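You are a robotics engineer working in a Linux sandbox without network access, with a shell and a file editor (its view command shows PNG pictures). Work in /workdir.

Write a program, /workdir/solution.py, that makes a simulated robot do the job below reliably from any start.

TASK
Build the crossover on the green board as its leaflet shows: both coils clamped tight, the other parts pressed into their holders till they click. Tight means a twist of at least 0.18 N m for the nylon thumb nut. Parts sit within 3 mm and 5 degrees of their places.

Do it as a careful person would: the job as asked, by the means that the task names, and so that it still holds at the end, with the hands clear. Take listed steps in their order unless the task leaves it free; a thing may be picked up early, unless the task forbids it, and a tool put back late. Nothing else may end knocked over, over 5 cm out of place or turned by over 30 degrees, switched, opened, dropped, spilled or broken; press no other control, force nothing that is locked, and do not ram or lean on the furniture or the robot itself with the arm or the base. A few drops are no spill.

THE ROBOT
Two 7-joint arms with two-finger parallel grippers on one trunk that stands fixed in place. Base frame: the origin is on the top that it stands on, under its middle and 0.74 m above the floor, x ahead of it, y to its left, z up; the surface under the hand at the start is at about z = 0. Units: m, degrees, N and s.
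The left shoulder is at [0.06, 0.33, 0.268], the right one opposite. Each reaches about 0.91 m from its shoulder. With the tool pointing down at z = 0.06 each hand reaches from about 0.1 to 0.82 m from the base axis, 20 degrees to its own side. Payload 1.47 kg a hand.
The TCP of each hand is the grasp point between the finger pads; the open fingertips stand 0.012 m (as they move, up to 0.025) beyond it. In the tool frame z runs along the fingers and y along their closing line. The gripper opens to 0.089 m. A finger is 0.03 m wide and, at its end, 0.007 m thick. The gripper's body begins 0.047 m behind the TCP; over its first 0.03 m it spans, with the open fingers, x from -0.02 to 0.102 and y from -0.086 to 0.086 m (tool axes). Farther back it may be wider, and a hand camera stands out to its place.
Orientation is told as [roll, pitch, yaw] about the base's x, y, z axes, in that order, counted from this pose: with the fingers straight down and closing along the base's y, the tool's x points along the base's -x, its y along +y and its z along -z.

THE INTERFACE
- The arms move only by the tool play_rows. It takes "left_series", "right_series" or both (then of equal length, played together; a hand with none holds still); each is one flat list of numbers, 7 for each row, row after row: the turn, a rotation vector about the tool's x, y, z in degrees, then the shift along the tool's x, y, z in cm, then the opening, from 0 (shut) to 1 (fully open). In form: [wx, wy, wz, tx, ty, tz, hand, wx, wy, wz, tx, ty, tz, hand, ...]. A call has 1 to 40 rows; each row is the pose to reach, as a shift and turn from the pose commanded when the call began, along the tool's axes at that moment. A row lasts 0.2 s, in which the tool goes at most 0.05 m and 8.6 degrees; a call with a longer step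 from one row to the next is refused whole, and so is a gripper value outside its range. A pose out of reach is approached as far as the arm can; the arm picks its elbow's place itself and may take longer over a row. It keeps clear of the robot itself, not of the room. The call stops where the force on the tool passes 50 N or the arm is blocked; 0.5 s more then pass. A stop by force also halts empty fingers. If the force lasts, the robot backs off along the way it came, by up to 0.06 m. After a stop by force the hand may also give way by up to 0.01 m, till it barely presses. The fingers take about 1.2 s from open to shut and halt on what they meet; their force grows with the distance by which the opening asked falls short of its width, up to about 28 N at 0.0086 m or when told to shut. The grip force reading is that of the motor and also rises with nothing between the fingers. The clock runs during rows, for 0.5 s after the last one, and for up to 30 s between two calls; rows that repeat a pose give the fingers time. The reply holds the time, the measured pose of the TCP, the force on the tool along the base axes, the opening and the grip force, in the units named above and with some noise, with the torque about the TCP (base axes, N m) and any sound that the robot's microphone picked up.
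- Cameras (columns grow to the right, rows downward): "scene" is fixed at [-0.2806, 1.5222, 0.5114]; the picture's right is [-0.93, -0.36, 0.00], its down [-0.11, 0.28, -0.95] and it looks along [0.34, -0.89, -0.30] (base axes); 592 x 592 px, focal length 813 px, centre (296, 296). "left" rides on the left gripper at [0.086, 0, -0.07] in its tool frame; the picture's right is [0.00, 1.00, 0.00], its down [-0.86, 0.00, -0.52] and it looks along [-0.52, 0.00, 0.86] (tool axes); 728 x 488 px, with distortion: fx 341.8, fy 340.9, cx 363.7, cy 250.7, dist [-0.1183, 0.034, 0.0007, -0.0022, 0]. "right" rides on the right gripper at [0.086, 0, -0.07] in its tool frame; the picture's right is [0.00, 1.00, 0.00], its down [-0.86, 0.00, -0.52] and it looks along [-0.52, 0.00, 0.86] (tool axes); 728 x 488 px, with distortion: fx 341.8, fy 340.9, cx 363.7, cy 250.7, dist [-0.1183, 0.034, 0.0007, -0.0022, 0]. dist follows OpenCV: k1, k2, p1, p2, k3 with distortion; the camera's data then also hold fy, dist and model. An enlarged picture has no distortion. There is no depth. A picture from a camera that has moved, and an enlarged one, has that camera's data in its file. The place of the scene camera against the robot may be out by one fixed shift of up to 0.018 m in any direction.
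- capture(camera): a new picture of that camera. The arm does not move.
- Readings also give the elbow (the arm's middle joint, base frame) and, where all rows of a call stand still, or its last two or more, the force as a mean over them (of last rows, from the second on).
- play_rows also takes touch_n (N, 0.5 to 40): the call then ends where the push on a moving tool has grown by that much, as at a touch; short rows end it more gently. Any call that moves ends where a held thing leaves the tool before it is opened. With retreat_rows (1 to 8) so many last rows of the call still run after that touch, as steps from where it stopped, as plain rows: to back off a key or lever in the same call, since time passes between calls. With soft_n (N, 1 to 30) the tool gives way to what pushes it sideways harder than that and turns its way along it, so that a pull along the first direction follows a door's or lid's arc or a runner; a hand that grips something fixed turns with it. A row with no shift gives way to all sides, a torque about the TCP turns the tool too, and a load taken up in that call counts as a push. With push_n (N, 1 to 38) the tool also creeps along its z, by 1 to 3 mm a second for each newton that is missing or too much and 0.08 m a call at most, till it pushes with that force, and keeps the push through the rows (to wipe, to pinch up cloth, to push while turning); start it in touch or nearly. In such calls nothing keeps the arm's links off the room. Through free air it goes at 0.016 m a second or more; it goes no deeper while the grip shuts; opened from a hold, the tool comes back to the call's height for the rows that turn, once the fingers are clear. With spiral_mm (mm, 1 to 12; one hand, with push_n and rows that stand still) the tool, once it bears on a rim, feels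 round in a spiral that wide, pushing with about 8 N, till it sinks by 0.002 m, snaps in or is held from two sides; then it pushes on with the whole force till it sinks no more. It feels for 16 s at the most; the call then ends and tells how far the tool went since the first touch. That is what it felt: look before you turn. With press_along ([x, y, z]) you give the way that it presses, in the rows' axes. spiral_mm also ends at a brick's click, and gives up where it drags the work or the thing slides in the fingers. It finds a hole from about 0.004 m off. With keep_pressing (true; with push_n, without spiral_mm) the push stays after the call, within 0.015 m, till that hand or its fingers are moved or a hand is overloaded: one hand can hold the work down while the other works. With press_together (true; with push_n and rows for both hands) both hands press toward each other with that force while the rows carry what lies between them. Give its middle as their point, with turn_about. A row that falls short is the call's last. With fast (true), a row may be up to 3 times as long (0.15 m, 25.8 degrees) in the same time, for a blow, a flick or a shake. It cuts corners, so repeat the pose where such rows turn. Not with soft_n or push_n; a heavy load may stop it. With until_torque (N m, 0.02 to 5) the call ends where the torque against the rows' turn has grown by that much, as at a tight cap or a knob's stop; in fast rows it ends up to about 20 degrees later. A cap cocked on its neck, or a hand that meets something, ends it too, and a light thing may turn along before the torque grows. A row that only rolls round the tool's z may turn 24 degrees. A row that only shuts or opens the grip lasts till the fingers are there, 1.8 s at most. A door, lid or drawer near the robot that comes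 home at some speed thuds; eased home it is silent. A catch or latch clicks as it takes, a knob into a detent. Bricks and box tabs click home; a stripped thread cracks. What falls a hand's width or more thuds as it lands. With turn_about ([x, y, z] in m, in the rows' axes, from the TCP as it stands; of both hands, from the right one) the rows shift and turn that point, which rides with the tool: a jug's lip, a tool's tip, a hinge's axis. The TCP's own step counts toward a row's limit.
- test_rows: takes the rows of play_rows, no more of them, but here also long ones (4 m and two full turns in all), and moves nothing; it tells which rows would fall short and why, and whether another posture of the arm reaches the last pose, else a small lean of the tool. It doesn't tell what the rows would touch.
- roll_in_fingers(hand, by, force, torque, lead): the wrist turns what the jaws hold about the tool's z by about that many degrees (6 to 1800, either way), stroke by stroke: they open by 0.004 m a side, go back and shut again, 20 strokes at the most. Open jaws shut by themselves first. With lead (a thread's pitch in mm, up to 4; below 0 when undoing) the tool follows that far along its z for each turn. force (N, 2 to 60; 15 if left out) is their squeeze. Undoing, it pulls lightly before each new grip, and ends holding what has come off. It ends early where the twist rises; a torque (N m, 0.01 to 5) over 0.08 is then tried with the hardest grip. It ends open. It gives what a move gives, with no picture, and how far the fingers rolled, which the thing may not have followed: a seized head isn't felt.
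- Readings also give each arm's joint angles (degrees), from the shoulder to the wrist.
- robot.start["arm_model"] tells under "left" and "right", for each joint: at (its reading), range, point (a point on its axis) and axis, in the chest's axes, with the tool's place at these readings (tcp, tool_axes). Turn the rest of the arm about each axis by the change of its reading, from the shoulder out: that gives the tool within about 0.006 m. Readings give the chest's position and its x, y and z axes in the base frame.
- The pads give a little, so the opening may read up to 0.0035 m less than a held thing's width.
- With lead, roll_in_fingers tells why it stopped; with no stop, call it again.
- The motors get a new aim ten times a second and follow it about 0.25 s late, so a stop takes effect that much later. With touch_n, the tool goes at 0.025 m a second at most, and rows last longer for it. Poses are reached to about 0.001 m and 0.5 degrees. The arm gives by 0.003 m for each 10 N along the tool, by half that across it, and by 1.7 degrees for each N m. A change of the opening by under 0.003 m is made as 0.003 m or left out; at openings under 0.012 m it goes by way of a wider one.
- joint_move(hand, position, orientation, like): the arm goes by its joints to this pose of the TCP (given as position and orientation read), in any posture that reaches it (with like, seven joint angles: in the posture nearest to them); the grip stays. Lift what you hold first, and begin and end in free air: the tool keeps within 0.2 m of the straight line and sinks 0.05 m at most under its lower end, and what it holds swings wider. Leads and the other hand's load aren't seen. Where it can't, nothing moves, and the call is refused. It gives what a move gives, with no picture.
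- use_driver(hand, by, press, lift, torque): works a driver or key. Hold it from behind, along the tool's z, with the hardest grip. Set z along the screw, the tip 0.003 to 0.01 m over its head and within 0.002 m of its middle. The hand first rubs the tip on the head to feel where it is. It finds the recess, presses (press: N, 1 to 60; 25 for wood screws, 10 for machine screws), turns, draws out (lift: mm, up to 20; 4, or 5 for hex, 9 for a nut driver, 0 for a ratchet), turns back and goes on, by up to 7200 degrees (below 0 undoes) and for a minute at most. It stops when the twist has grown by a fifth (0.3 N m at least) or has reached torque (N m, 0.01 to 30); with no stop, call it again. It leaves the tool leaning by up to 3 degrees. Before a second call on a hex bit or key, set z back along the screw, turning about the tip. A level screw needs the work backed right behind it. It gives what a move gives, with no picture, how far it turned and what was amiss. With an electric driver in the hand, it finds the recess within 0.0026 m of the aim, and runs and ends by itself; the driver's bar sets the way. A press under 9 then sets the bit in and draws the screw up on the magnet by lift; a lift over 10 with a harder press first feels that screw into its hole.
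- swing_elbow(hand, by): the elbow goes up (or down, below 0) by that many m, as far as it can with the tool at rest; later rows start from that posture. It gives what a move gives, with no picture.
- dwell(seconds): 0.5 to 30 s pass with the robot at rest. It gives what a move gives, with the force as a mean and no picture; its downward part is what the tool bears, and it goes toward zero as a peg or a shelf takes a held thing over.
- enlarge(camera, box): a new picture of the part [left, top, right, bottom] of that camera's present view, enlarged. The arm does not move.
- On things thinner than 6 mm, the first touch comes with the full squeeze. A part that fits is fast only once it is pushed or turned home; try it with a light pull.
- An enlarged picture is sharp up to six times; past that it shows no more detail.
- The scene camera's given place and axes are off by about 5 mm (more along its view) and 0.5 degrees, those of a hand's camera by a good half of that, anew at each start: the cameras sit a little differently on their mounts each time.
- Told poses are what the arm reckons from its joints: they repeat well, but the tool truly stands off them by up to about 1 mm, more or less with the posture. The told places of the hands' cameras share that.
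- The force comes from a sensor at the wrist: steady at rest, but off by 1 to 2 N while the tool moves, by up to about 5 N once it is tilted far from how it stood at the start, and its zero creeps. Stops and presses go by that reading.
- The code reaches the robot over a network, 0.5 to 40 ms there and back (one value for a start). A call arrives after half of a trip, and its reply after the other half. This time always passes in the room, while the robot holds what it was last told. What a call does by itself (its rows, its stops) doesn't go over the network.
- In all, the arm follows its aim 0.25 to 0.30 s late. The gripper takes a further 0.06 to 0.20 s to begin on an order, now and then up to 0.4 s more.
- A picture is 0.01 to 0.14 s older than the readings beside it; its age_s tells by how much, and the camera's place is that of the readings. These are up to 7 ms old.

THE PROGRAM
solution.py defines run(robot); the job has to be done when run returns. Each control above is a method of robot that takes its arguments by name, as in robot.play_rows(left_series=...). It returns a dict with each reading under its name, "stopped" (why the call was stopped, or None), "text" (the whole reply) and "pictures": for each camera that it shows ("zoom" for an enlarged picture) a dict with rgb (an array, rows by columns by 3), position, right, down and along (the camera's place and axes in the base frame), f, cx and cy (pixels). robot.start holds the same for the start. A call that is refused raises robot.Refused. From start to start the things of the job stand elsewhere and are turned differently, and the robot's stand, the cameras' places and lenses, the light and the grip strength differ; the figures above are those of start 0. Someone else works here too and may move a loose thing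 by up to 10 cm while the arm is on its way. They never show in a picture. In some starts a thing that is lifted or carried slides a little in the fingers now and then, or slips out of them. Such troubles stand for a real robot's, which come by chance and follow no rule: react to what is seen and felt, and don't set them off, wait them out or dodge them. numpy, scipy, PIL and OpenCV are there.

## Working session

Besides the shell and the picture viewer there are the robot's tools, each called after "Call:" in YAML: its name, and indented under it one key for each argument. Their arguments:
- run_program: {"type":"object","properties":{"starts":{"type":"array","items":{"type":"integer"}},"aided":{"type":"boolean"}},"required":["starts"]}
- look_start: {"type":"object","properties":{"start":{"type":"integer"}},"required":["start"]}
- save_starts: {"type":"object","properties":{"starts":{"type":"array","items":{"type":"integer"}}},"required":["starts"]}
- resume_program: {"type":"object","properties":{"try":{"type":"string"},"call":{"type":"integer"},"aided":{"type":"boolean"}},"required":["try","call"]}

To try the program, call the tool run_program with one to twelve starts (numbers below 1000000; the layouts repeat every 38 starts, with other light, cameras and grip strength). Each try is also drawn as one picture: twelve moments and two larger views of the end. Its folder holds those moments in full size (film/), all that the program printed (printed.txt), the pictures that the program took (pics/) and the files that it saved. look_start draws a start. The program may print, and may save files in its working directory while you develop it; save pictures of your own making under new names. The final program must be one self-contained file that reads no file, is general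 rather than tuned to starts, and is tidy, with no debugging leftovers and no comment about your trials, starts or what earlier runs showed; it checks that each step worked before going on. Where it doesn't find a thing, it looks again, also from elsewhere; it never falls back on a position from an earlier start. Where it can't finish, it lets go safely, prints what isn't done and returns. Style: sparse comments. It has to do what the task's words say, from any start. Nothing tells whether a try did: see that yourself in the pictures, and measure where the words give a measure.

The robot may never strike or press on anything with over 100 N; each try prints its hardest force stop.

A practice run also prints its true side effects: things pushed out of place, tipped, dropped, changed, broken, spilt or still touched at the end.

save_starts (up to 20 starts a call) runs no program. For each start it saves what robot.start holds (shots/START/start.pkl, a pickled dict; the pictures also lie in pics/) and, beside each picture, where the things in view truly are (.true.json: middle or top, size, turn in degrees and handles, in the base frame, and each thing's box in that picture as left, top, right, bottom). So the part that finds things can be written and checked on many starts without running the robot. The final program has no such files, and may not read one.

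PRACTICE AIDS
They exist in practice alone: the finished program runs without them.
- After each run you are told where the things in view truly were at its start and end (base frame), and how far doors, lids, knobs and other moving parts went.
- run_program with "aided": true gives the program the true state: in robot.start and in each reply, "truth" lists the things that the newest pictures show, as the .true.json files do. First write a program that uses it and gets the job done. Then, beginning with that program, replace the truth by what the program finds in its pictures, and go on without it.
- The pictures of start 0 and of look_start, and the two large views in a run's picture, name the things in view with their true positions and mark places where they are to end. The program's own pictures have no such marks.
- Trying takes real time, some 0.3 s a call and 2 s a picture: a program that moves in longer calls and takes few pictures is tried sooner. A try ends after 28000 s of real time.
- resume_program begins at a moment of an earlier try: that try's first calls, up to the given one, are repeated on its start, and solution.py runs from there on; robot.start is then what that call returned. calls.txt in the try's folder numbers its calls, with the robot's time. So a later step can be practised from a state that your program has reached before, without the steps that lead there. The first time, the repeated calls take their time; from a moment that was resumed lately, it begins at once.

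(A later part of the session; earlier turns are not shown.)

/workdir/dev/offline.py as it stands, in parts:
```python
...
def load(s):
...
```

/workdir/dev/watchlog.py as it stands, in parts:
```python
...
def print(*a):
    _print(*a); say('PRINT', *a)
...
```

```bash
cd /workdir; for s in 415 380; do ls -tr runs/042_start$s/pics/*.png | tail -6; done; python3 - <<'E'
import glob,json,cv2,numpy as np
for s in (415,380):
    fs=sorted(glob.glob(f'runs/042_start{s}/pics/*.png'))[-6:]
    for f in fs:
        j=json.load(open(f[:-4]+'.json')); print(f,np.round(j['position'],3))
E
```

```text
runs/042_start415/pics/012_left.png
runs/042_start415/pics/009_left.png
runs/042_start415/pics/007_left.png
runs/042_start415/pics/000_scene.png
runs/042_start415/pics/000_right.png
runs/042_start415/pics/000_left.png
runs/042_start380/pics/013_left.png
runs/042_start380/pics/011_left.png
runs/042_start380/pics/008_left.png
runs/042_start380/pics/000_scene.png
runs/042_start380/pics/000_right.png
runs/042_start380/pics/000_left.png
runs/042_start415/pics/421_right.png [0.207 0.151 0.358]
runs/042_start415/pics/430_right.png [0.261 0.268 0.229]
runs/042_start415/pics/441_left.png [0.228 0.379 0.182]
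runs/042_start415/pics/451_left.png [0.323 0.181 0.111]
runs/042_start415/pics/452_right.png [0.207 0.151 0.353]
runs/042_start415/pics/461_right.png [0.317 0.314 0.224]
runs/042_start380/pics/417_right.png [0.197 0.109 0.358]
runs/042_start380/pics/425_right.png [0.22  0.188 0.229]
runs/042_start380/pics/436_left.png [0.308 0.496 0.181]
runs/042_start380/pics/448_left.png [0.302 0.172 0.111]
runs/042_start380/pics/449_right.png [0.195 0.109 0.354]
runs/042_start380/pics/457_right.png [0.265 0.264 0.224]
```

```bash
cd /workdir; python3 - <<'E'
import cv2,numpy as np
a=[cv2.imread(f) for f in ('runs/042_start415/pics/452_right.png','runs/042_start415/pics/461_right.png','runs/042_start380/pics/449_right.png','runs/042_start380/pics/457_right.png')]
cv2.imwrite('view/a.jpg',np.vstack([np.hstack(a[:2]),np.hstack(a[2:])]),[1,92])
E
```

```text
(no output)
```

View /workdir/view/a.jpg

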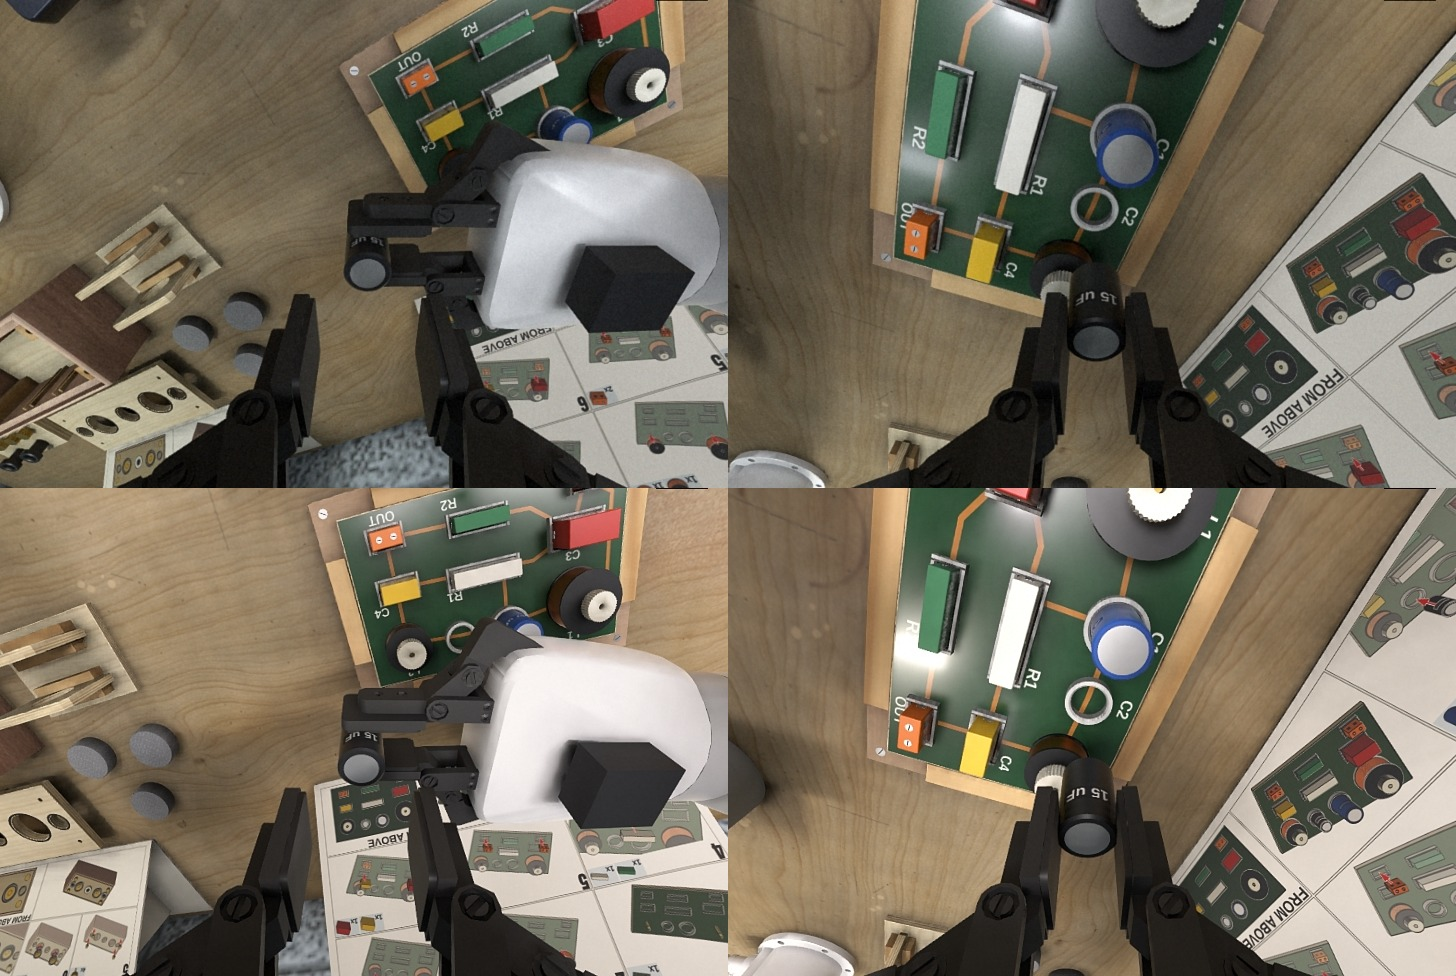

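```bash
cd /workdir; cat dev/sheet.py; python3 - <<'E'
import glob,json,cv2,numpy as np
for s in (380,412,417):
    print(s)
    for f in sorted(glob.glob(f'runs/042_start{s}/pics/*.png'))[23:]:
        j=json.load(open(f[:-4]+'.json')); print('  ',f.split('/')[-1],np.round(j['position'],2),end=';')
    print()
E
```

```text
import sys,glob,cv2,numpy as np,os
run,a,b=sys.argv[1],int(sys.argv[2]),int(sys.argv[3]); cols=int(sys.argv[4]) if len(sys.argv)>4 else 4
fs=[f for f in sorted(glob.glob(f'/workdir/runs/{run}/pics/*.png')) if a<=int(os.path.basename(f).split('_')[0])<=b]
w=1456//cols; h=w*488//728; ims=[]
for f in fs:
    im=cv2.resize(cv2.imread(f),(w,h),interpolation=cv2.INTER_AREA); cv2.putText(im,os.path.basename(f)[:-4],(4,16),0,.55,(0,0,255),2); ims.append(im)
while len(ims)%cols: ims.append(ims[0]*0)
cv2.imwrite('/workdir/view/a.jpg',np.vstack([np.hstack(ims[i:i+cols]) for i in range(0,len(ims),cols)]))
380
   064_left.png [0.37 0.66 0.18];   072_left.png [0.28 0.39 0.2 ];   081_left.png [0.33 0.11 0.18];   089_left.png [0.32 0.21 0.2 ];   097_left.png [0.1  0.66 0.18];   106_left.png [0.31 0.38 0.23];   119_left.png [0.3  0.2  0.18];   126_left.png [0.21 0.15 0.22];   140_left.png [0.11 0.65 0.18];   143_left.png [0.27 0.58 0.18];   149_left.png [0.27 0.58 0.18];   161_right.png [ 0.26 -0.01  0.18];   170_right.png [0.34 0.03 0.12];   171_left.png [0.22 0.03 0.34];   181_left.png [0.24 0.3  0.21];   192_right.png [ 0.25 -0.    0.18];   202_right.png [0.34 0.02 0.12];   203_left.png [0.22 0.03 0.34];   217_left.png [0.2  0.3  0.21];   230_right.png [ 0.38 -0.19  0.18];   241_right.png [0.34 0.02 0.11];   242_left.png [0.24 0.05 0.36];   257_left.png [0.19 0.35 0.23];   268_left.png [0.41 0.51 0.18];   280_left.png [0.3  0.18 0.11];   281_right.png [0.2  0.11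 0.35];   289_right.png [0.19 0.04 0.21];   303_left.png [0.02 0.17 0.18];   309_left.png [0.02 0.17 0.18];   322_right.png [ 0.35 -0.14  0.18];   331_right.png [0.34 0.03 0.12];   332_left.png [0.22 0.03 0.35];   346_left.png [0.22 0.39 0.21];   359_right.png [0.3  0.11 0.18];   368_right.png [0.34 0.02 0.11];   369_left.png [0.22 0.03 0.35];   378_left.png [0.24 0.22 0.22];   388_left.png [0.01 0.21 0.2 ];   394_left.png [0.01 0.21 0.2 ];   403_left.png [ 0.39 -0.08  0.18];   416_left.png [0.3  0.17 0.11];   417_right.png [0.2  0.11 0.36];   425_right.png [0.22 0.19 0.23];   436_left.png [0.31 0.5  0.18];   448_left.png [0.3  0.17 0.11];   449_right.png [0.19 0.11 0.35];   457_right.png [0.27 0.26 0.22];
412
   064_left.png [0.34 0.3  0.18];   072_left.png [0.25 0.06 0.2 ];   082_right.png [ 0.34 -0.25  0.18];   091_right.png [ 0.31 -0.04  0.2 ];   099_right.png [0.3  0.24 0.18];   107_right.png [0.34 0.13 0.23];   121_right.png [ 0.34 -0.11  0.18];   128_right.png [ 0.31 -0.04  0.22];   144_left.png [0.12 0.17 0.2 ];   153_left.png [0.18 0.13 0.27];   159_right.png [0.18 0.12 0.18];   168_right.png [ 0.32 -0.09  0.12];   169_left.png [ 0.2  -0.06  0.34];   177_left.png [0.29 0.05 0.21];   189_right.png [ 0.21 -0.24  0.2 ];   199_right.png [ 0.36 -0.09  0.15];   200_left.png [ 0.22 -0.07  0.34];   208_left.png [0.25 0.05 0.21];   221_right.png [0.29 0.25 0.18];   231_right.png [ 0.33 -0.09  0.11];   232_left.png [ 0.21 -0.06  0.35];   240_left.png [0.24 0.14 0.21];   269_right.png [ 0.28 -0.3   0.18];   275_right.png [ 0.28 -0.3   0.18];   294_left.png [ 0.22 -0.    0.18];   304_left.png [0.34 0.05 0.11];   305_right.png [0.22 0.05 0.35];   314_right.png [ 0.24 -0.21  0.21];   324_right.png [ 0.2  -0.08  0.16];   330_right.png [ 0.2  -0.08  0.16];   341_left.png [0.41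 0.16 0.18];   351_left.png [0.34 0.05 0.12];   352_right.png [0.22 0.05 0.35];   361_right.png [ 0.28 -0.04  0.21];   372_left.png [0.49 0.25 0.18];   382_left.png [0.3  0.07 0.11];   383_right.png [0.2  0.01 0.35];   392_right.png [ 0.29 -0.2   0.21];   403_left.png [ 0.36 -0.18  0.18];   413_left.png [0.34 0.04 0.11];   414_right.png [0.22 0.05 0.36];   422_right.png [0.29 0.05 0.23];   433_left.png [0.57 0.23 0.18];   439_left.png [0.57 0.23 0.18];   447_left.png [0.41 0.1  0.18];   457_left.png [0.34 0.05 0.11];   458_right.png [0.22 0.05 0.35];   467_right.png [0.32 0.01 0.23];
417
   062_left.png [-0.05  0.12  0.13];   069_left.png [-0.05  0.12  0.13];   080_left.png [ 0.18 -0.12  0.18];   088_left.png [0.41 0.14 0.2 ];   098_right.png [ 0.07 -0.09  0.16];   106_right.png [0.42 0.03 0.18];   114_right.png [0.52 0.04 0.18];   122_right.png [0.42 0.12 0.23];   138_left.png [0.22 0.15 0.13];   145_left.png [0.22 0.15 0.13];   153_left.png [ 0.21 -0.03  0.18];   164_left.png [ 0.37 -0.07  0.27];   166_left.png [ 0.29 -0.16  0.27];   171_right.png [0.29 0.02 0.27];   173_right.png [ 0.2  -0.07  0.27];   177_left.png [0.22 0.17 0.43];   179_left.png [0.25 0.38 0.43];   181_left.png [0.52 0.28 0.43];   183_left.png [0.3  0.13 0.43];   185_left.png [0.52 0.61 0.43];   187_left.png [0.28 0.63 0.43];   189_left.png [0.31 0.37 0.43];   193_right.png [ 0.22 -0.17  0.43];   195_right.png [ 0.25 -0.38  0.43];   197_right.png [ 0.52 -0.28  0.43];   199_right.png [ 0.3  -0.13  0.43];   201_right.png [ 0.52 -0.61  0.43];   203_right.png [ 0.28 -0.63  0.43];   205_right.png [ 0.31 -0.37  0.43];   209_right.png [ 0.29 -0.24  0.16];   215_right.png [ 0.29 -0.24  0.16];   223_right.png [ 0.21 -0.03  0.18];   231_right.png [ 0.4  -0.13  0.22];   245_left.png [0.37 0.26 0.18];   255_left.png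 [0.34 0.07 0.12];   256_right.png [0.22 0.07 0.34];   265_right.png [ 0.29 -0.07  0.21];   277_left.png [ 0.2  -0.22  0.18];   287_left.png [0.34 0.07 0.12];   288_right.png [0.22 0.07 0.34];   297_right.png [ 0.25 -0.07  0.21];   309_left.png [0.35 0.14 0.18];   320_left.png [0.34 0.07 0.11];   321_right.png [0.22 0.07 0.35];   329_right.png [0.24 0.02 0.21];   341_left.png [ 0.27 -0.26  0.18];   352_left.png [0.34 0.07 0.11];   353_right.png [0.22 0.07 0.35];   361_right.png [ 0.25 -0.15  0.21];   370_right.png [0.24 0.12 0.18];   376_right.png [0.24 0.12 0.18];   388_left.png [ 0.28 -0.16  0.18];   398_left.png [0.34 0.07 0.12];   399_right.png [0.22 0.07 0.35];   408_right.png [0.28 0.01 0.21];   419_left.png [0.15 0.09 0.13];   428_left.png [0.22 0.17 0.32];   432_left.png [0.16 0.2  0.18];   445_left.png [0.34 0.07 0.11];   446_right.png [0.22 0.07 0.35];   454_right.png [ 0.29 -0.15  0.22];   464_left.png [ 0.5  -0.24  0.18];   474_left.png [0.34 0.06 0.11];   475_right.png [0.22 0.07 0.36];   484_right.png [0.29 0.1  0.23];   495_left.png [0.31 0.1  0.18];   501_left.png [0.31 0.1  0.18];   511_right.png [ 0.24 -0.15  0.18];   521_right.png [ 0.34 -0.05  0.11];   522_left.png [ 0.22 -0.05  0.35];   530_left.png [ 0.32 -0.1   0.22];
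```

```bash
cd /workdir; python3 - <<'E'
import cv2,numpy as np
P=lambda s,n:f'runs/042_start{s}/pics/{n}.png'
fs=[P(380,'417_right'),P(380,'425_right'),P(380,'378_left'),P(412,'144_left'),P(412,'153_left'),P(412,'159_right'),P(417,'419_left'),P(417,'428_left'),P(417,'432_left')]
a=[]
for f in fs:
    im=cv2.resize(cv2.imread(f),(485,325),interpolation=cv2.INTER_AREA); cv2.putText(im,f[14:17]+' '+f.split('/')[-1][:-4],(4,16),0,.55,(0,0,255),2); a.append(im)
cv2.imwrite('view/a.jpg',np.vstack([np.hstack(a[i:i+3]) for i in (0,3,6)]),[1,92])
E
```

```text
(no output)
```

View /workdir/view/a.jpg

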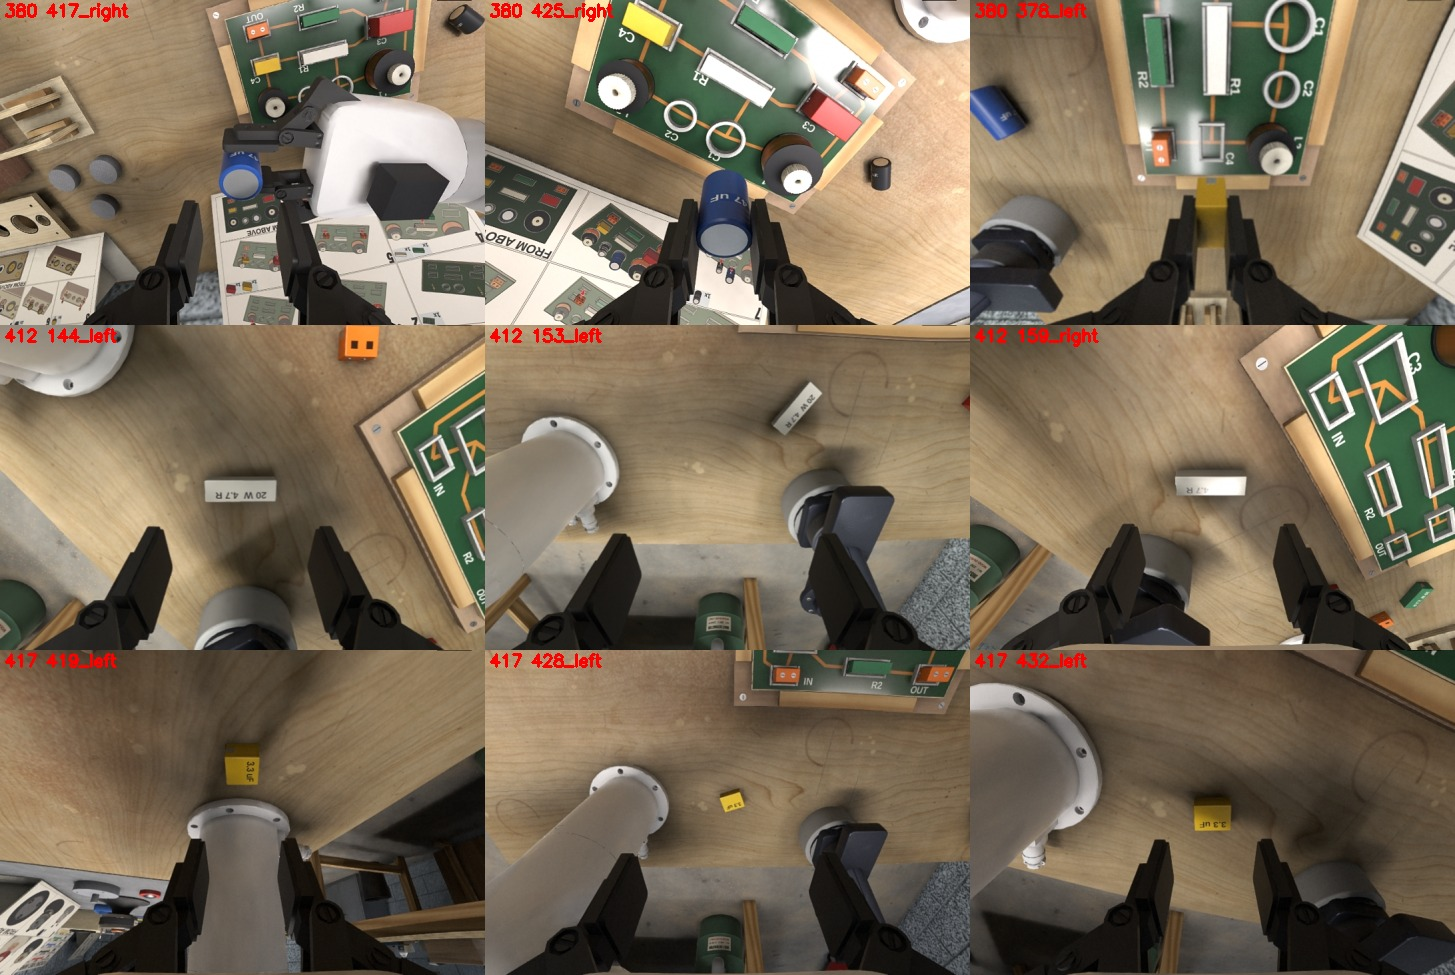

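```bash
cd /workdir; md5sum solution.py
```

```text
278d23758b536f1ae67391f85966fad0  solution.py
```

Call:
run_program:
  starts: [383,385,386,387,389,391,392,394]
  aided: false

```text
start 383: the program ran to its end; ended at 1049 s after 440 calls; force stops 0; side effects: none; picture: runs/043_start383/film.png
truly, at the start (base frame, m): large coil middle [0.361, 0.154, 0.014], turned 71.0 degrees; small coil middle [0.371, -0.432, 0.01], turned 152.0 degrees; nylon thumb nut middle [0.237, -0.022, 0.008], turned 112.0 degrees; ceramic resistor middle [0.474, 0.124, 0.007], turned 57.0 degrees; ceramic resistor middle [0.156, -0.229, 0.006], turned -166.0 degrees; terminal plug middle [0.414, -0.242, 0.007], turned 92.0 degrees; terminal plug middle [0.353, -0.026, 0.007], turned -8.0 degrees; film capacitor middle [0.202, -0.432, 0.011], turned -44.0 degrees; film capacitor middle [0.345, 0.029, 0.008], turned -46.0 degrees; round capacitor middle [0.297, -0.506, 0.015], turned -6.0 degrees; round capacitor middle [0.435, 0.022, 0.011], turned 122.0 degrees; crossover leaflet middle [0.598, -0.262, 0.133], turned -96.0 degrees; crossover board middle [0.3, -0.23, 0.035], turned -90.0 degrees; felt pad middle [0.385, -0.64, 0.01], turned 90.0 degrees; felt pad middle [0.465, -0.695, 0.01], turned 90.0 degrees
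truly, at the end (base frame, m): large coil middle [0.335, -0.151, 0.035], turned 34.0 degrees; small coil middle [0.342, -0.318, 0.031], turned 160.0 degrees; nylon thumb nut middle [0.343, -0.318, 0.049], turned -150.0 degrees; nylon thumb nut middle [0.336, -0.15, 0.057], turned 94.0 degrees; ceramic resistor middle [0.293, -0.238, 0.031], turned 90.0 degrees; ceramic resistor middle [0.249, -0.238, 0.03], turned 90.0 degrees; terminal plug middle [0.245, -0.318, 0.032], turned 90.0 degrees; terminal plug middle [0.237, -0.142, 0.032], turned 90.0 degrees; film capacitor middle [0.275, -0.152, 0.037], turned 90.0 degrees; film capacitor middle [0.289, -0.316, 0.034], turned 90.0 degrees; round capacitor middle [0.347, -0.218, 0.044], turned -90.0 degrees; round capacitor middle [0.347, -0.266, 0.039], turned -15.0 degrees; window brace middle [0.239, -0.685, 0.047], turned -90.0 degrees; window brace middle [0.291, -0.685, 0.047], turned -90.0 degrees; driver cover middle [0.29, 0.525, 0.022], turned -90.0 degrees; brace rack middle [0.265, -0.685, 0.014], turned -90.0 degrees

start 385: the program ran to its end; ended at 991 s after 409 calls; force stops 0; side effects: none; picture: runs/043_start385/film.png
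truly, at the start (base frame, m): large coil middle [0.5, 0.15, 0.014], turned -100.0 degrees; small coil middle [0.427, -0.329, 0.01], turned -84.0 degrees; nylon thumb nut middle [0.405, -0.459, 0.008], turned -34.0 degrees; nylon thumb nut middle [0.211, 0.21, 0.008], turned -162.0 degrees; ceramic resistor middle [0.314, 0.305, 0.007], turned -67.0 degrees; ceramic resistor middle [0.206, -0.4, 0.006], turned 114.0 degrees; terminal plug middle [0.422, -0.106, 0.007], turned 81.0 degrees; terminal plug middle [0.369, 0.044, 0.007], turned -114.0 degrees; film capacitor middle [0.347, -0.373, 0.011], turned 131.0 degrees; round capacitor middle [0.424, -0.185, 0.015], turned -15.0 degrees; round capacitor middle [0.19, 0.078, 0.011], turned 74.0 degrees; crossover board middle [0.3, -0.13, 0.035], turned -90.0 degrees; crossover leaflet middle [0.587, -0.261, 0.133], turned -88.0 degrees
truly, at the end (base frame, m): large coil middle [0.335, -0.049, 0.035], turned -134.0 degrees; small coil middle [0.341, -0.217, 0.031], turned -95.0 degrees; nylon thumb nut middle [0.335, -0.05, 0.057], turned -46.0 degrees; nylon thumb nut middle [0.342, -0.218, 0.049], turned 167.0 degrees; ceramic resistor middle [0.292, -0.138, 0.031], turned 90.0 degrees; ceramic resistor middle [0.248, -0.138, 0.03], turned 90.0 degrees; terminal plug middle [0.244, -0.218, 0.032], turned 90.0 degrees; terminal plug middle [0.236, -0.042, 0.032], turned 90.0 degrees; film capacitor middle [0.274, -0.052, 0.037], turned 90.0 degrees; film capacitor middle [0.288, -0.216, 0.034], turned 90.0 degrees; round capacitor middle [0.345, -0.117, 0.044], turned 49.0 degrees; round capacitor middle [0.345, -0.165, 0.039], turned 20.0 degrees; window brace middle [0.239, -0.585, 0.047], turned -90.0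 degrees; window brace middle [0.291, -0.585, 0.047], turned -90.0 degrees; brace rack middle [0.265, -0.585, 0.014], turned -90.0 degrees; driver cover middle [0.29, 0.625, 0.022], turned -90.0 degrees

start 386: the program ran to its end; ended at 1047 s after 433 calls; force stops 0; side effects: none; picture: runs/043_start386/film.png
truly, at the start (base frame, m): large coil middle [0.43, 0.245, 0.014], turned -61.0 degrees; small coil middle [0.212, -0.316, 0.01], turned 28.0 degrees; nylon thumb nut middle [0.186, -0.23, 0.008], turned 142.0 degrees; nylon thumb nut middle [0.29, 0.323, 0.008], turned -44.0 degrees; ceramic resistor middle [0.258, 0.203, 0.007], turned -80.0 degrees; ceramic resistor middle [0.431, -0.078, 0.006], turned -54.0 degrees; terminal plug middle [0.436, -0.184, 0.007], turned -50.0 degrees; terminal plug middle [0.09, 0.036, 0.007], turned 18.0 degrees; film capacitor middle [0.086, -0.036, 0.011], turned -24.0 degrees; film capacitor middle [0.143, -0.129, 0.008], turned -91.0 degrees; round capacitor middle [0.426, 0.036, 0.015], turned 96.0 degrees; round capacitor middle [0.072, 0.217, 0.011], turned 3.0 degrees; crossover leaflet middle [0.615, -0.119, 0.133], turned -94.0 degrees; crossover board middle [0.3, -0.03, 0.035], turned -90.0 degrees; felt pad middle [0.385, -0.44, 0.01], turned 90.0 degrees
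truly, at the end (base frame, m): large coil middle [0.336, 0.05, 0.035], turned -26.0 degrees; small coil middle [0.342, -0.117, 0.031], turned 129.0 degrees; nylon thumb nut middle [0.342, -0.118, 0.049], turned -36.0 degrees; nylon thumb nut middle [0.335, 0.05, 0.057], turned -89.0 degrees; ceramic resistor middle [0.292, -0.038, 0.031], turned 90.0 degrees; ceramic resistor middle [0.248, -0.037, 0.03], turned 90.0 degrees; terminal plug middle [0.236, 0.059, 0.032], turned 90.0 degrees; terminal plug middle [0.244, -0.117, 0.032], turned 90.0 degrees; film capacitor middle [0.274, 0.049, 0.037], turned 90.0 degrees; film capacitor middle [0.288, -0.116, 0.034], turned 90.0 degrees; round capacitor middle [0.346, -0.018, 0.044], turned -50.0 degrees; round capacitor middle [0.346, -0.066, 0.039], turned 9.0 degrees; window brace middle [0.239, -0.485, 0.047], turned -90.0 degrees; window brace middle [0.291, -0.485, 0.047], turned -90.0 degrees; brace rack middle [0.265, -0.485, 0.014], turned -90.0 degrees; felt pad middle [0.38, -0.535, 0.01], turned 90.0 degrees
R1: the fingers did not close on the white resistor

start 387: the program ran to its end; ended at 949 s after 364 calls; force stops 0; side effects: none; picture: runs/043_start387/film.png
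truly, at the start (base frame, m): large coil middle [0.101, 0.065, 0.014], turned 145.0 degrees; small coil middle [0.213, -0.451, 0.01], turned 87.0 degrees; nylon thumb nut middle [0.331, -0.395, 0.008], turned -131.0 degrees; nylon thumb nut middle [0.349, 0.145, 0.008], turned -54.0 degrees; ceramic resistor middle [0.382, 0.066, 0.007], turned 131.0 degrees; ceramic resistor middle [0.456, -0.338, 0.006], turned 124.0 degrees; terminal plug middle [0.262, -0.386, 0.007], turned -95.0 degrees; terminal plug middle [0.293, 0.191, 0.007], turned -127.0 degrees; film capacitor middle [0.421, -0.199, 0.011], turned 75.0 degrees; film capacitor middle [0.323, 0.027, 0.008], turned -102.0 degrees; round capacitor middle [0.363, -0.463, 0.015], turned -86.0 degrees; round capacitor middle [0.265, 0.082, 0.011], turned 119.0 degrees; crossover leaflet middle [0.605, -0.122, 0.133], turned -89.0 degrees; crossover board middle [0.3, -0.18, 0.035], turned -90.0 degrees; felt pad middle [0.385, -0.59, 0.01], turned 90.0 degrees; felt pad middle [0.465, -0.645, 0.01], turned 90.0 degrees
truly, at the end (base frame, m): large coil middle [0.336, -0.1, 0.035], turned 70.0 degrees; small coil middle [0.342, -0.268, 0.031], turned 129.0 degrees; nylon thumb nut middle [0.335, -0.1, 0.057], turned -145.0 degrees; nylon thumb nut middle [0.342, -0.268, 0.049], turned -106.0 degrees; ceramic resistor middle [0.292, -0.188, 0.031], turned 90.0 degrees; ceramic resistor middle [0.248, -0.187, 0.03], turned 90.0 degrees; terminal plug middle [0.236, -0.091, 0.032], turned 90.0 degrees; terminal plug middle [0.244, -0.267, 0.032], turned 90.0 degrees; film capacitor middle [0.274, -0.102, 0.037], turned 90.0 degrees; film capacitor middle [0.288, -0.266, 0.034], turned 90.0 degrees;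 round capacitor middle [0.346, -0.168, 0.044], turned -80.0 degrees; round capacitor middle [0.346, -0.216, 0.039], turned -21.0 degrees; window brace middle [0.239, -0.635, 0.047], turned -90.0 degrees; window brace middle [0.291, -0.635, 0.047], turned -90.0 degrees; brace rack middle [0.265, -0.635, 0.014], turned -90.0 degrees; felt pad middle [0.385, -0.59, 0.01], turned 90.0 degrees
OUT: the fingers did not close on the plug

start 389: the program ran to its end; ended at 1055 s after 449 calls; force stops 0; side effects: none; picture: runs/043_start389/film.png
truly, at the start (base frame, m): large coil middle [0.394, 0.599, 0.014], turned 107.0 degrees; small coil middle [0.301, 0.186, 0.01], turned -3.0 degrees; nylon thumb nut middle [0.016, 0.203, 0.008], turned -38.0 degrees; nylon thumb nut middle [0.549, 0.584, 0.008], turned -20.0 degrees; ceramic resistor middle [0.278, 0.678, 0.007], turned -177.0 degrees; ceramic resistor middle [0.235, 0.174, 0.006], turned -57.0 degrees; terminal plug middle [0.094, 0.055, 0.007], turned -118.0 degrees; terminal plug middle [0.275, 0.563, 0.007], turned -58.0 degrees; film capacitor middle [0.443, 0.301, 0.011], turned 38.0 degrees; film capacitor middle [0.379, 0.809, 0.008], turned 106.0 degrees; round capacitor middle [0.433, 0.117, 0.015], turned -170.0 degrees; round capacitor middle [0.429, 0.471, 0.011], turned 124.0 degrees; felt pad middle [0.385, -0.04, 0.01], turned 90.0 degrees; felt pad middle [0.465, -0.095, 0.01], turned 90.0 degrees; crossover leaflet middle [0.607, 0.309, 0.133], turned -97.0 degrees; window brace middle [0.291, -0.085, 0.047], turned -90.0 degrees
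truly, at the end (base frame, m): large coil middle [0.335, 0.45, 0.035], turned 81.0 degrees; small coil middle [0.342, 0.281, 0.031], turned 26.0 degrees; nylon thumb nut middle [0.342, 0.282, 0.049], turned 33.0 degrees; nylon thumb nut middle [0.335, 0.45, 0.057], turned -98.0 degrees; ceramic resistor middle [0.292, 0.362, 0.031], turned 90.0 degrees; ceramic resistor middle [0.248, 0.362, 0.03], turned 90.0 degrees; terminal plug middle [0.236, 0.458, 0.032], turned 90.0 degrees; terminal plug middle [0.244, 0.282, 0.032], turned 90.0 degrees; film capacitor middle [0.274, 0.448, 0.037], turned 90.0 degrees; film capacitor middle [0.288, 0.284, 0.034], turned 90.0 degrees; round capacitor middle [0.346, 0.381, 0.044], turned 39.0 degrees; round capacitor middle [0.346, 0.333, 0.039], turned 11.0 degrees; cone driver middle [0.235, -0.595, 0.023], turned 90.0 degrees; brass thumb screw middle [0.398, -0.6, 0.024], turned 90.0 degrees; small speaker cabinet middle [0.28, -0.36, 0.05], turned -90.0 degrees; dome tweeter middle [0.32, -0.64, 0.014], turned 90.0 degrees

start 391: the program ran to its end; ended at 1132 s after 483 calls; force stops 0; side effects: none; picture: runs/043_start391/film.png
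truly, at the start (base frame, m): large coil middle [0.11, 0.136, 0.014], turned 64.0 degrees; small coil middle [0.187, -0.375, 0.01], turned -65.0 degrees; nylon thumb nut middle [0.343, -0.23, 0.008], turned 14.0 degrees; nylon thumb nut middle [0.355, -0.124, 0.008], turned 87.0 degrees; ceramic resistor middle [0.245, 0.355, 0.007], turned 105.0 degrees; ceramic resistor middle [0.017, -0.25, 0.006], turned -140.0 degrees; terminal plug middle [0.282, -0.387, 0.007], turned 48.0 degrees; terminal plug middle [0.226, 0.238, 0.007], turned 76.0 degrees; film capacitor middle [0.265, 0.143, 0.008], turned -151.0 degrees; round capacitor middle [0.046, -0.131, 0.015], turned -58.0 degrees; round capacitor middle [-0.024, 0.173, 0.011], turned 102.0 degrees; crossover leaflet middle [0.498, -0.064, 0.133], turned -93.0 degrees; felt pad middle [0.285, -0.49, 0.01], turned 90.0 degrees; crossover board middle [0.2, -0.08, 0.035], turned -90.0 degrees; felt pad middle [0.365, -0.545, 0.01], turned 90.0 degrees; window brace middle [0.191, -0.535, 0.047], turned -90.0 degrees
truly, at the end (base frame, m): large coil middle [0.234, 0.0, 0.035], turned 126.0 degrees; small coil middle [0.242, -0.168, 0.031], turned 93.0 degrees; nylon thumb nut middle [0.235, 0.0, 0.057], turned 79.0 degrees; nylon thumb nut middle [0.242, -0.168, 0.049], turned 41.0 degrees; ceramic resistor middle [0.192, -0.088, 0.031], turned 90.0 degrees; ceramic resistor middle [0.148, -0.088, 0.03], turned 90.0 degrees; terminal plug middle [0.136, 0.008, 0.032], turned 90.0 degrees; terminal plug middle [0.144, -0.168, 0.032], turned 90.0 degrees; film capacitor middle [0.174, -0.002, 0.037], turned 90.0 degrees; film capacitor middle [0.188, -0.166, 0.034], turned 90.0 degrees; round capacitor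 middle [0.245, -0.068, 0.044], turned 39.0 degrees; round capacitor middle [0.246, -0.116, 0.039], turned 22.0 degrees; window brace middle [0.191, -0.535, 0.047], turned -90.0 degrees; window brace middle [0.139, -0.535, 0.047], turned -90.0 degrees; felt pad middle [0.28, -0.585, 0.01], turned 90.0 degrees; felt pad middle [0.285, -0.49, 0.01], turned 90.0 degrees
R2: no clear route for the left arm
R2: no clear route for the left arm
R2: the right hand fell short: None
C4: the fingers did not close on the yellow capacitor

start 392: the program ran to its end; ended at 983 s after 412 calls; force stops 0; side effects: none; picture: runs/043_start392/film.png
truly, at the start (base frame, m): large coil middle [0.055, 0.196, 0.014], turned -165.0 degrees; nylon thumb nut middle [0.341, -0.296, 0.008], turned -86.0 degrees; nylon thumb nut middle [0.343, 0.04, 0.008], turned 134.0 degrees; ceramic resistor middle [0.449, 0.222, 0.007], turned -16.0 degrees; ceramic resistor middle [0.437, -0.2, 0.006], turned 69.0 degrees; terminal plug middle [0.406, -0.453, 0.007], turned -103.0 degrees; terminal plug middle [0.219, 0.058, 0.007], turned 89.0 degrees; film capacitor middle [0.057, -0.18, 0.011], turned -89.0 degrees; film capacitor middle [0.167, -0.213, 0.008], turned 71.0 degrees; round capacitor middle [0.32, -0.376, 0.015], turned -119.0 degrees; round capacitor middle [0.286, 0.098, 0.011], turned 10.0 degrees; crossover leaflet middle [0.6, -0.01, 0.133], turned -92.0 degrees; window brace middle [0.291, -0.585, 0.047], turned -90.0 degrees; felt pad middle [0.385, -0.54, 0.01], turned 90.0 degrees; felt pad middle [0.465, -0.595, 0.01], turned 90.0 degrees; window brace middle [0.239, -0.585, 0.047], turned -90.0 degrees
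truly, at the end (base frame, m): large coil middle [0.335, -0.05, 0.035], turned 92.0 degrees; small coil middle [0.342, -0.218, 0.031], turned 144.0 degrees; nylon thumb nut middle [0.342, -0.218, 0.049], turned -84.0 degrees; nylon thumb nut middle [0.335, -0.05, 0.057], turned 104.0 degrees; ceramic resistor middle [0.292, -0.138, 0.031], turned 90.0 degrees; ceramic resistor middle [0.248, -0.138, 0.03], turned 90.0 degrees; terminal plug middle [0.244, -0.218, 0.032], turned 90.0 degrees; terminal plug middle [0.236, -0.042, 0.032], turned 90.0 degrees; film capacitor middle [0.274, -0.052, 0.037], turned 90.0 degrees; film capacitor middle [0.288, -0.216, 0.034], turned 90.0 degrees; round capacitor middle [0.346, -0.118, 0.044], turned -36.0 degrees; round capacitor middle [0.346, -0.166, 0.039], turned -21.0 degrees; window brace middle [0.239, -0.585, 0.047], turned -90.0 degrees; window brace middle [0.291, -0.585, 0.047], turned -90.0 degrees; brace rack middle [0.265, -0.585, 0.014], turned -90.0 degrees; felt pad middle [0.385, -0.54, 0.01], turned 90.0 degrees
IN: the plug has slid in the fingers

start 394: the program ran to its end; ended at 1066 s after 432 calls; force stops 0; side effects: none; picture: runs/043_start394/film.png
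truly, at the start (base frame, m): large coil middle [0.324, 0.288, 0.014], turned -36.0 degrees; small coil middle [0.433, -0.233, 0.01], turned 104.0 degrees; nylon thumb nut middle [0.322, -0.29, 0.008], turned 11.0 degrees; nylon thumb nut middle [0.117, -0.131, 0.008], turned 167.0 degrees; ceramic resistor middle [0.29, 0.064, 0.007], turned -112.0 degrees; ceramic resistor middle [0.398, -0.385, 0.006], turned 31.0 degrees; terminal plug middle [0.212, -0.423, 0.007], turned -64.0 degrees; terminal plug middle [0.344, 0.177, 0.007], turned 171.0 degrees; film capacitor middle [0.145, -0.251, 0.011], turned 152.0 degrees; film capacitor middle [0.189, 0.211, 0.008], turned -63.0 degrees; round capacitor middle [0.179, -0.082, 0.015], turned 166.0 degrees; round capacitor middle [0.357, 0.086, 0.011], turned -86.0 degrees; crossover board middle [0.3, -0.13, 0.035], turned -90.0 degrees; crossover leaflet middle [0.594, -0.074, 0.133], turned -84.0 degrees; felt pad middle [0.385, -0.54, 0.01], turned 90.0 degrees; window brace middle [0.291, -0.585, 0.047], turned -90.0 degrees
truly, at the end (base frame, m): large coil middle [0.335, -0.05, 0.035], turned -132.0 degrees; small coil middle [0.342, -0.217, 0.031], turned 128.0 degrees; nylon thumb nut middle [0.342, -0.217, 0.049], turned 13.0 degrees; nylon thumb nut middle [0.335, -0.049, 0.057], turned 53.0 degrees; ceramic resistor middle [0.292, -0.138, 0.031], turned 90.0 degrees; ceramic resistor middle [0.248, -0.138, 0.03], turned 90.0 degrees; terminal plug middle [0.244, -0.218, 0.032], turned 90.0 degrees; terminal plug middle [0.236, -0.042, 0.032], turned 90.0 degrees; film capacitor middle [0.274, -0.052, 0.037], turned 90.0 degrees; film capacitor middle [0.288, -0.216, 0.034], turned 90.0 degrees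; round capacitor middle [0.346, -0.118, 0.044], turned -28.0 degrees; round capacitor middle [0.346, -0.166, 0.039], turned -19.0 degrees; window brace middle [0.239, -0.585, 0.047], turned -90.0 degrees; window brace middle [0.291, -0.585, 0.047], turned -90.0 degrees; brace rack middle [0.265, -0.585, 0.014], turned -90.0 degrees; felt pad middle [0.385, -0.54, 0.01], turned 90.0 degrees
```

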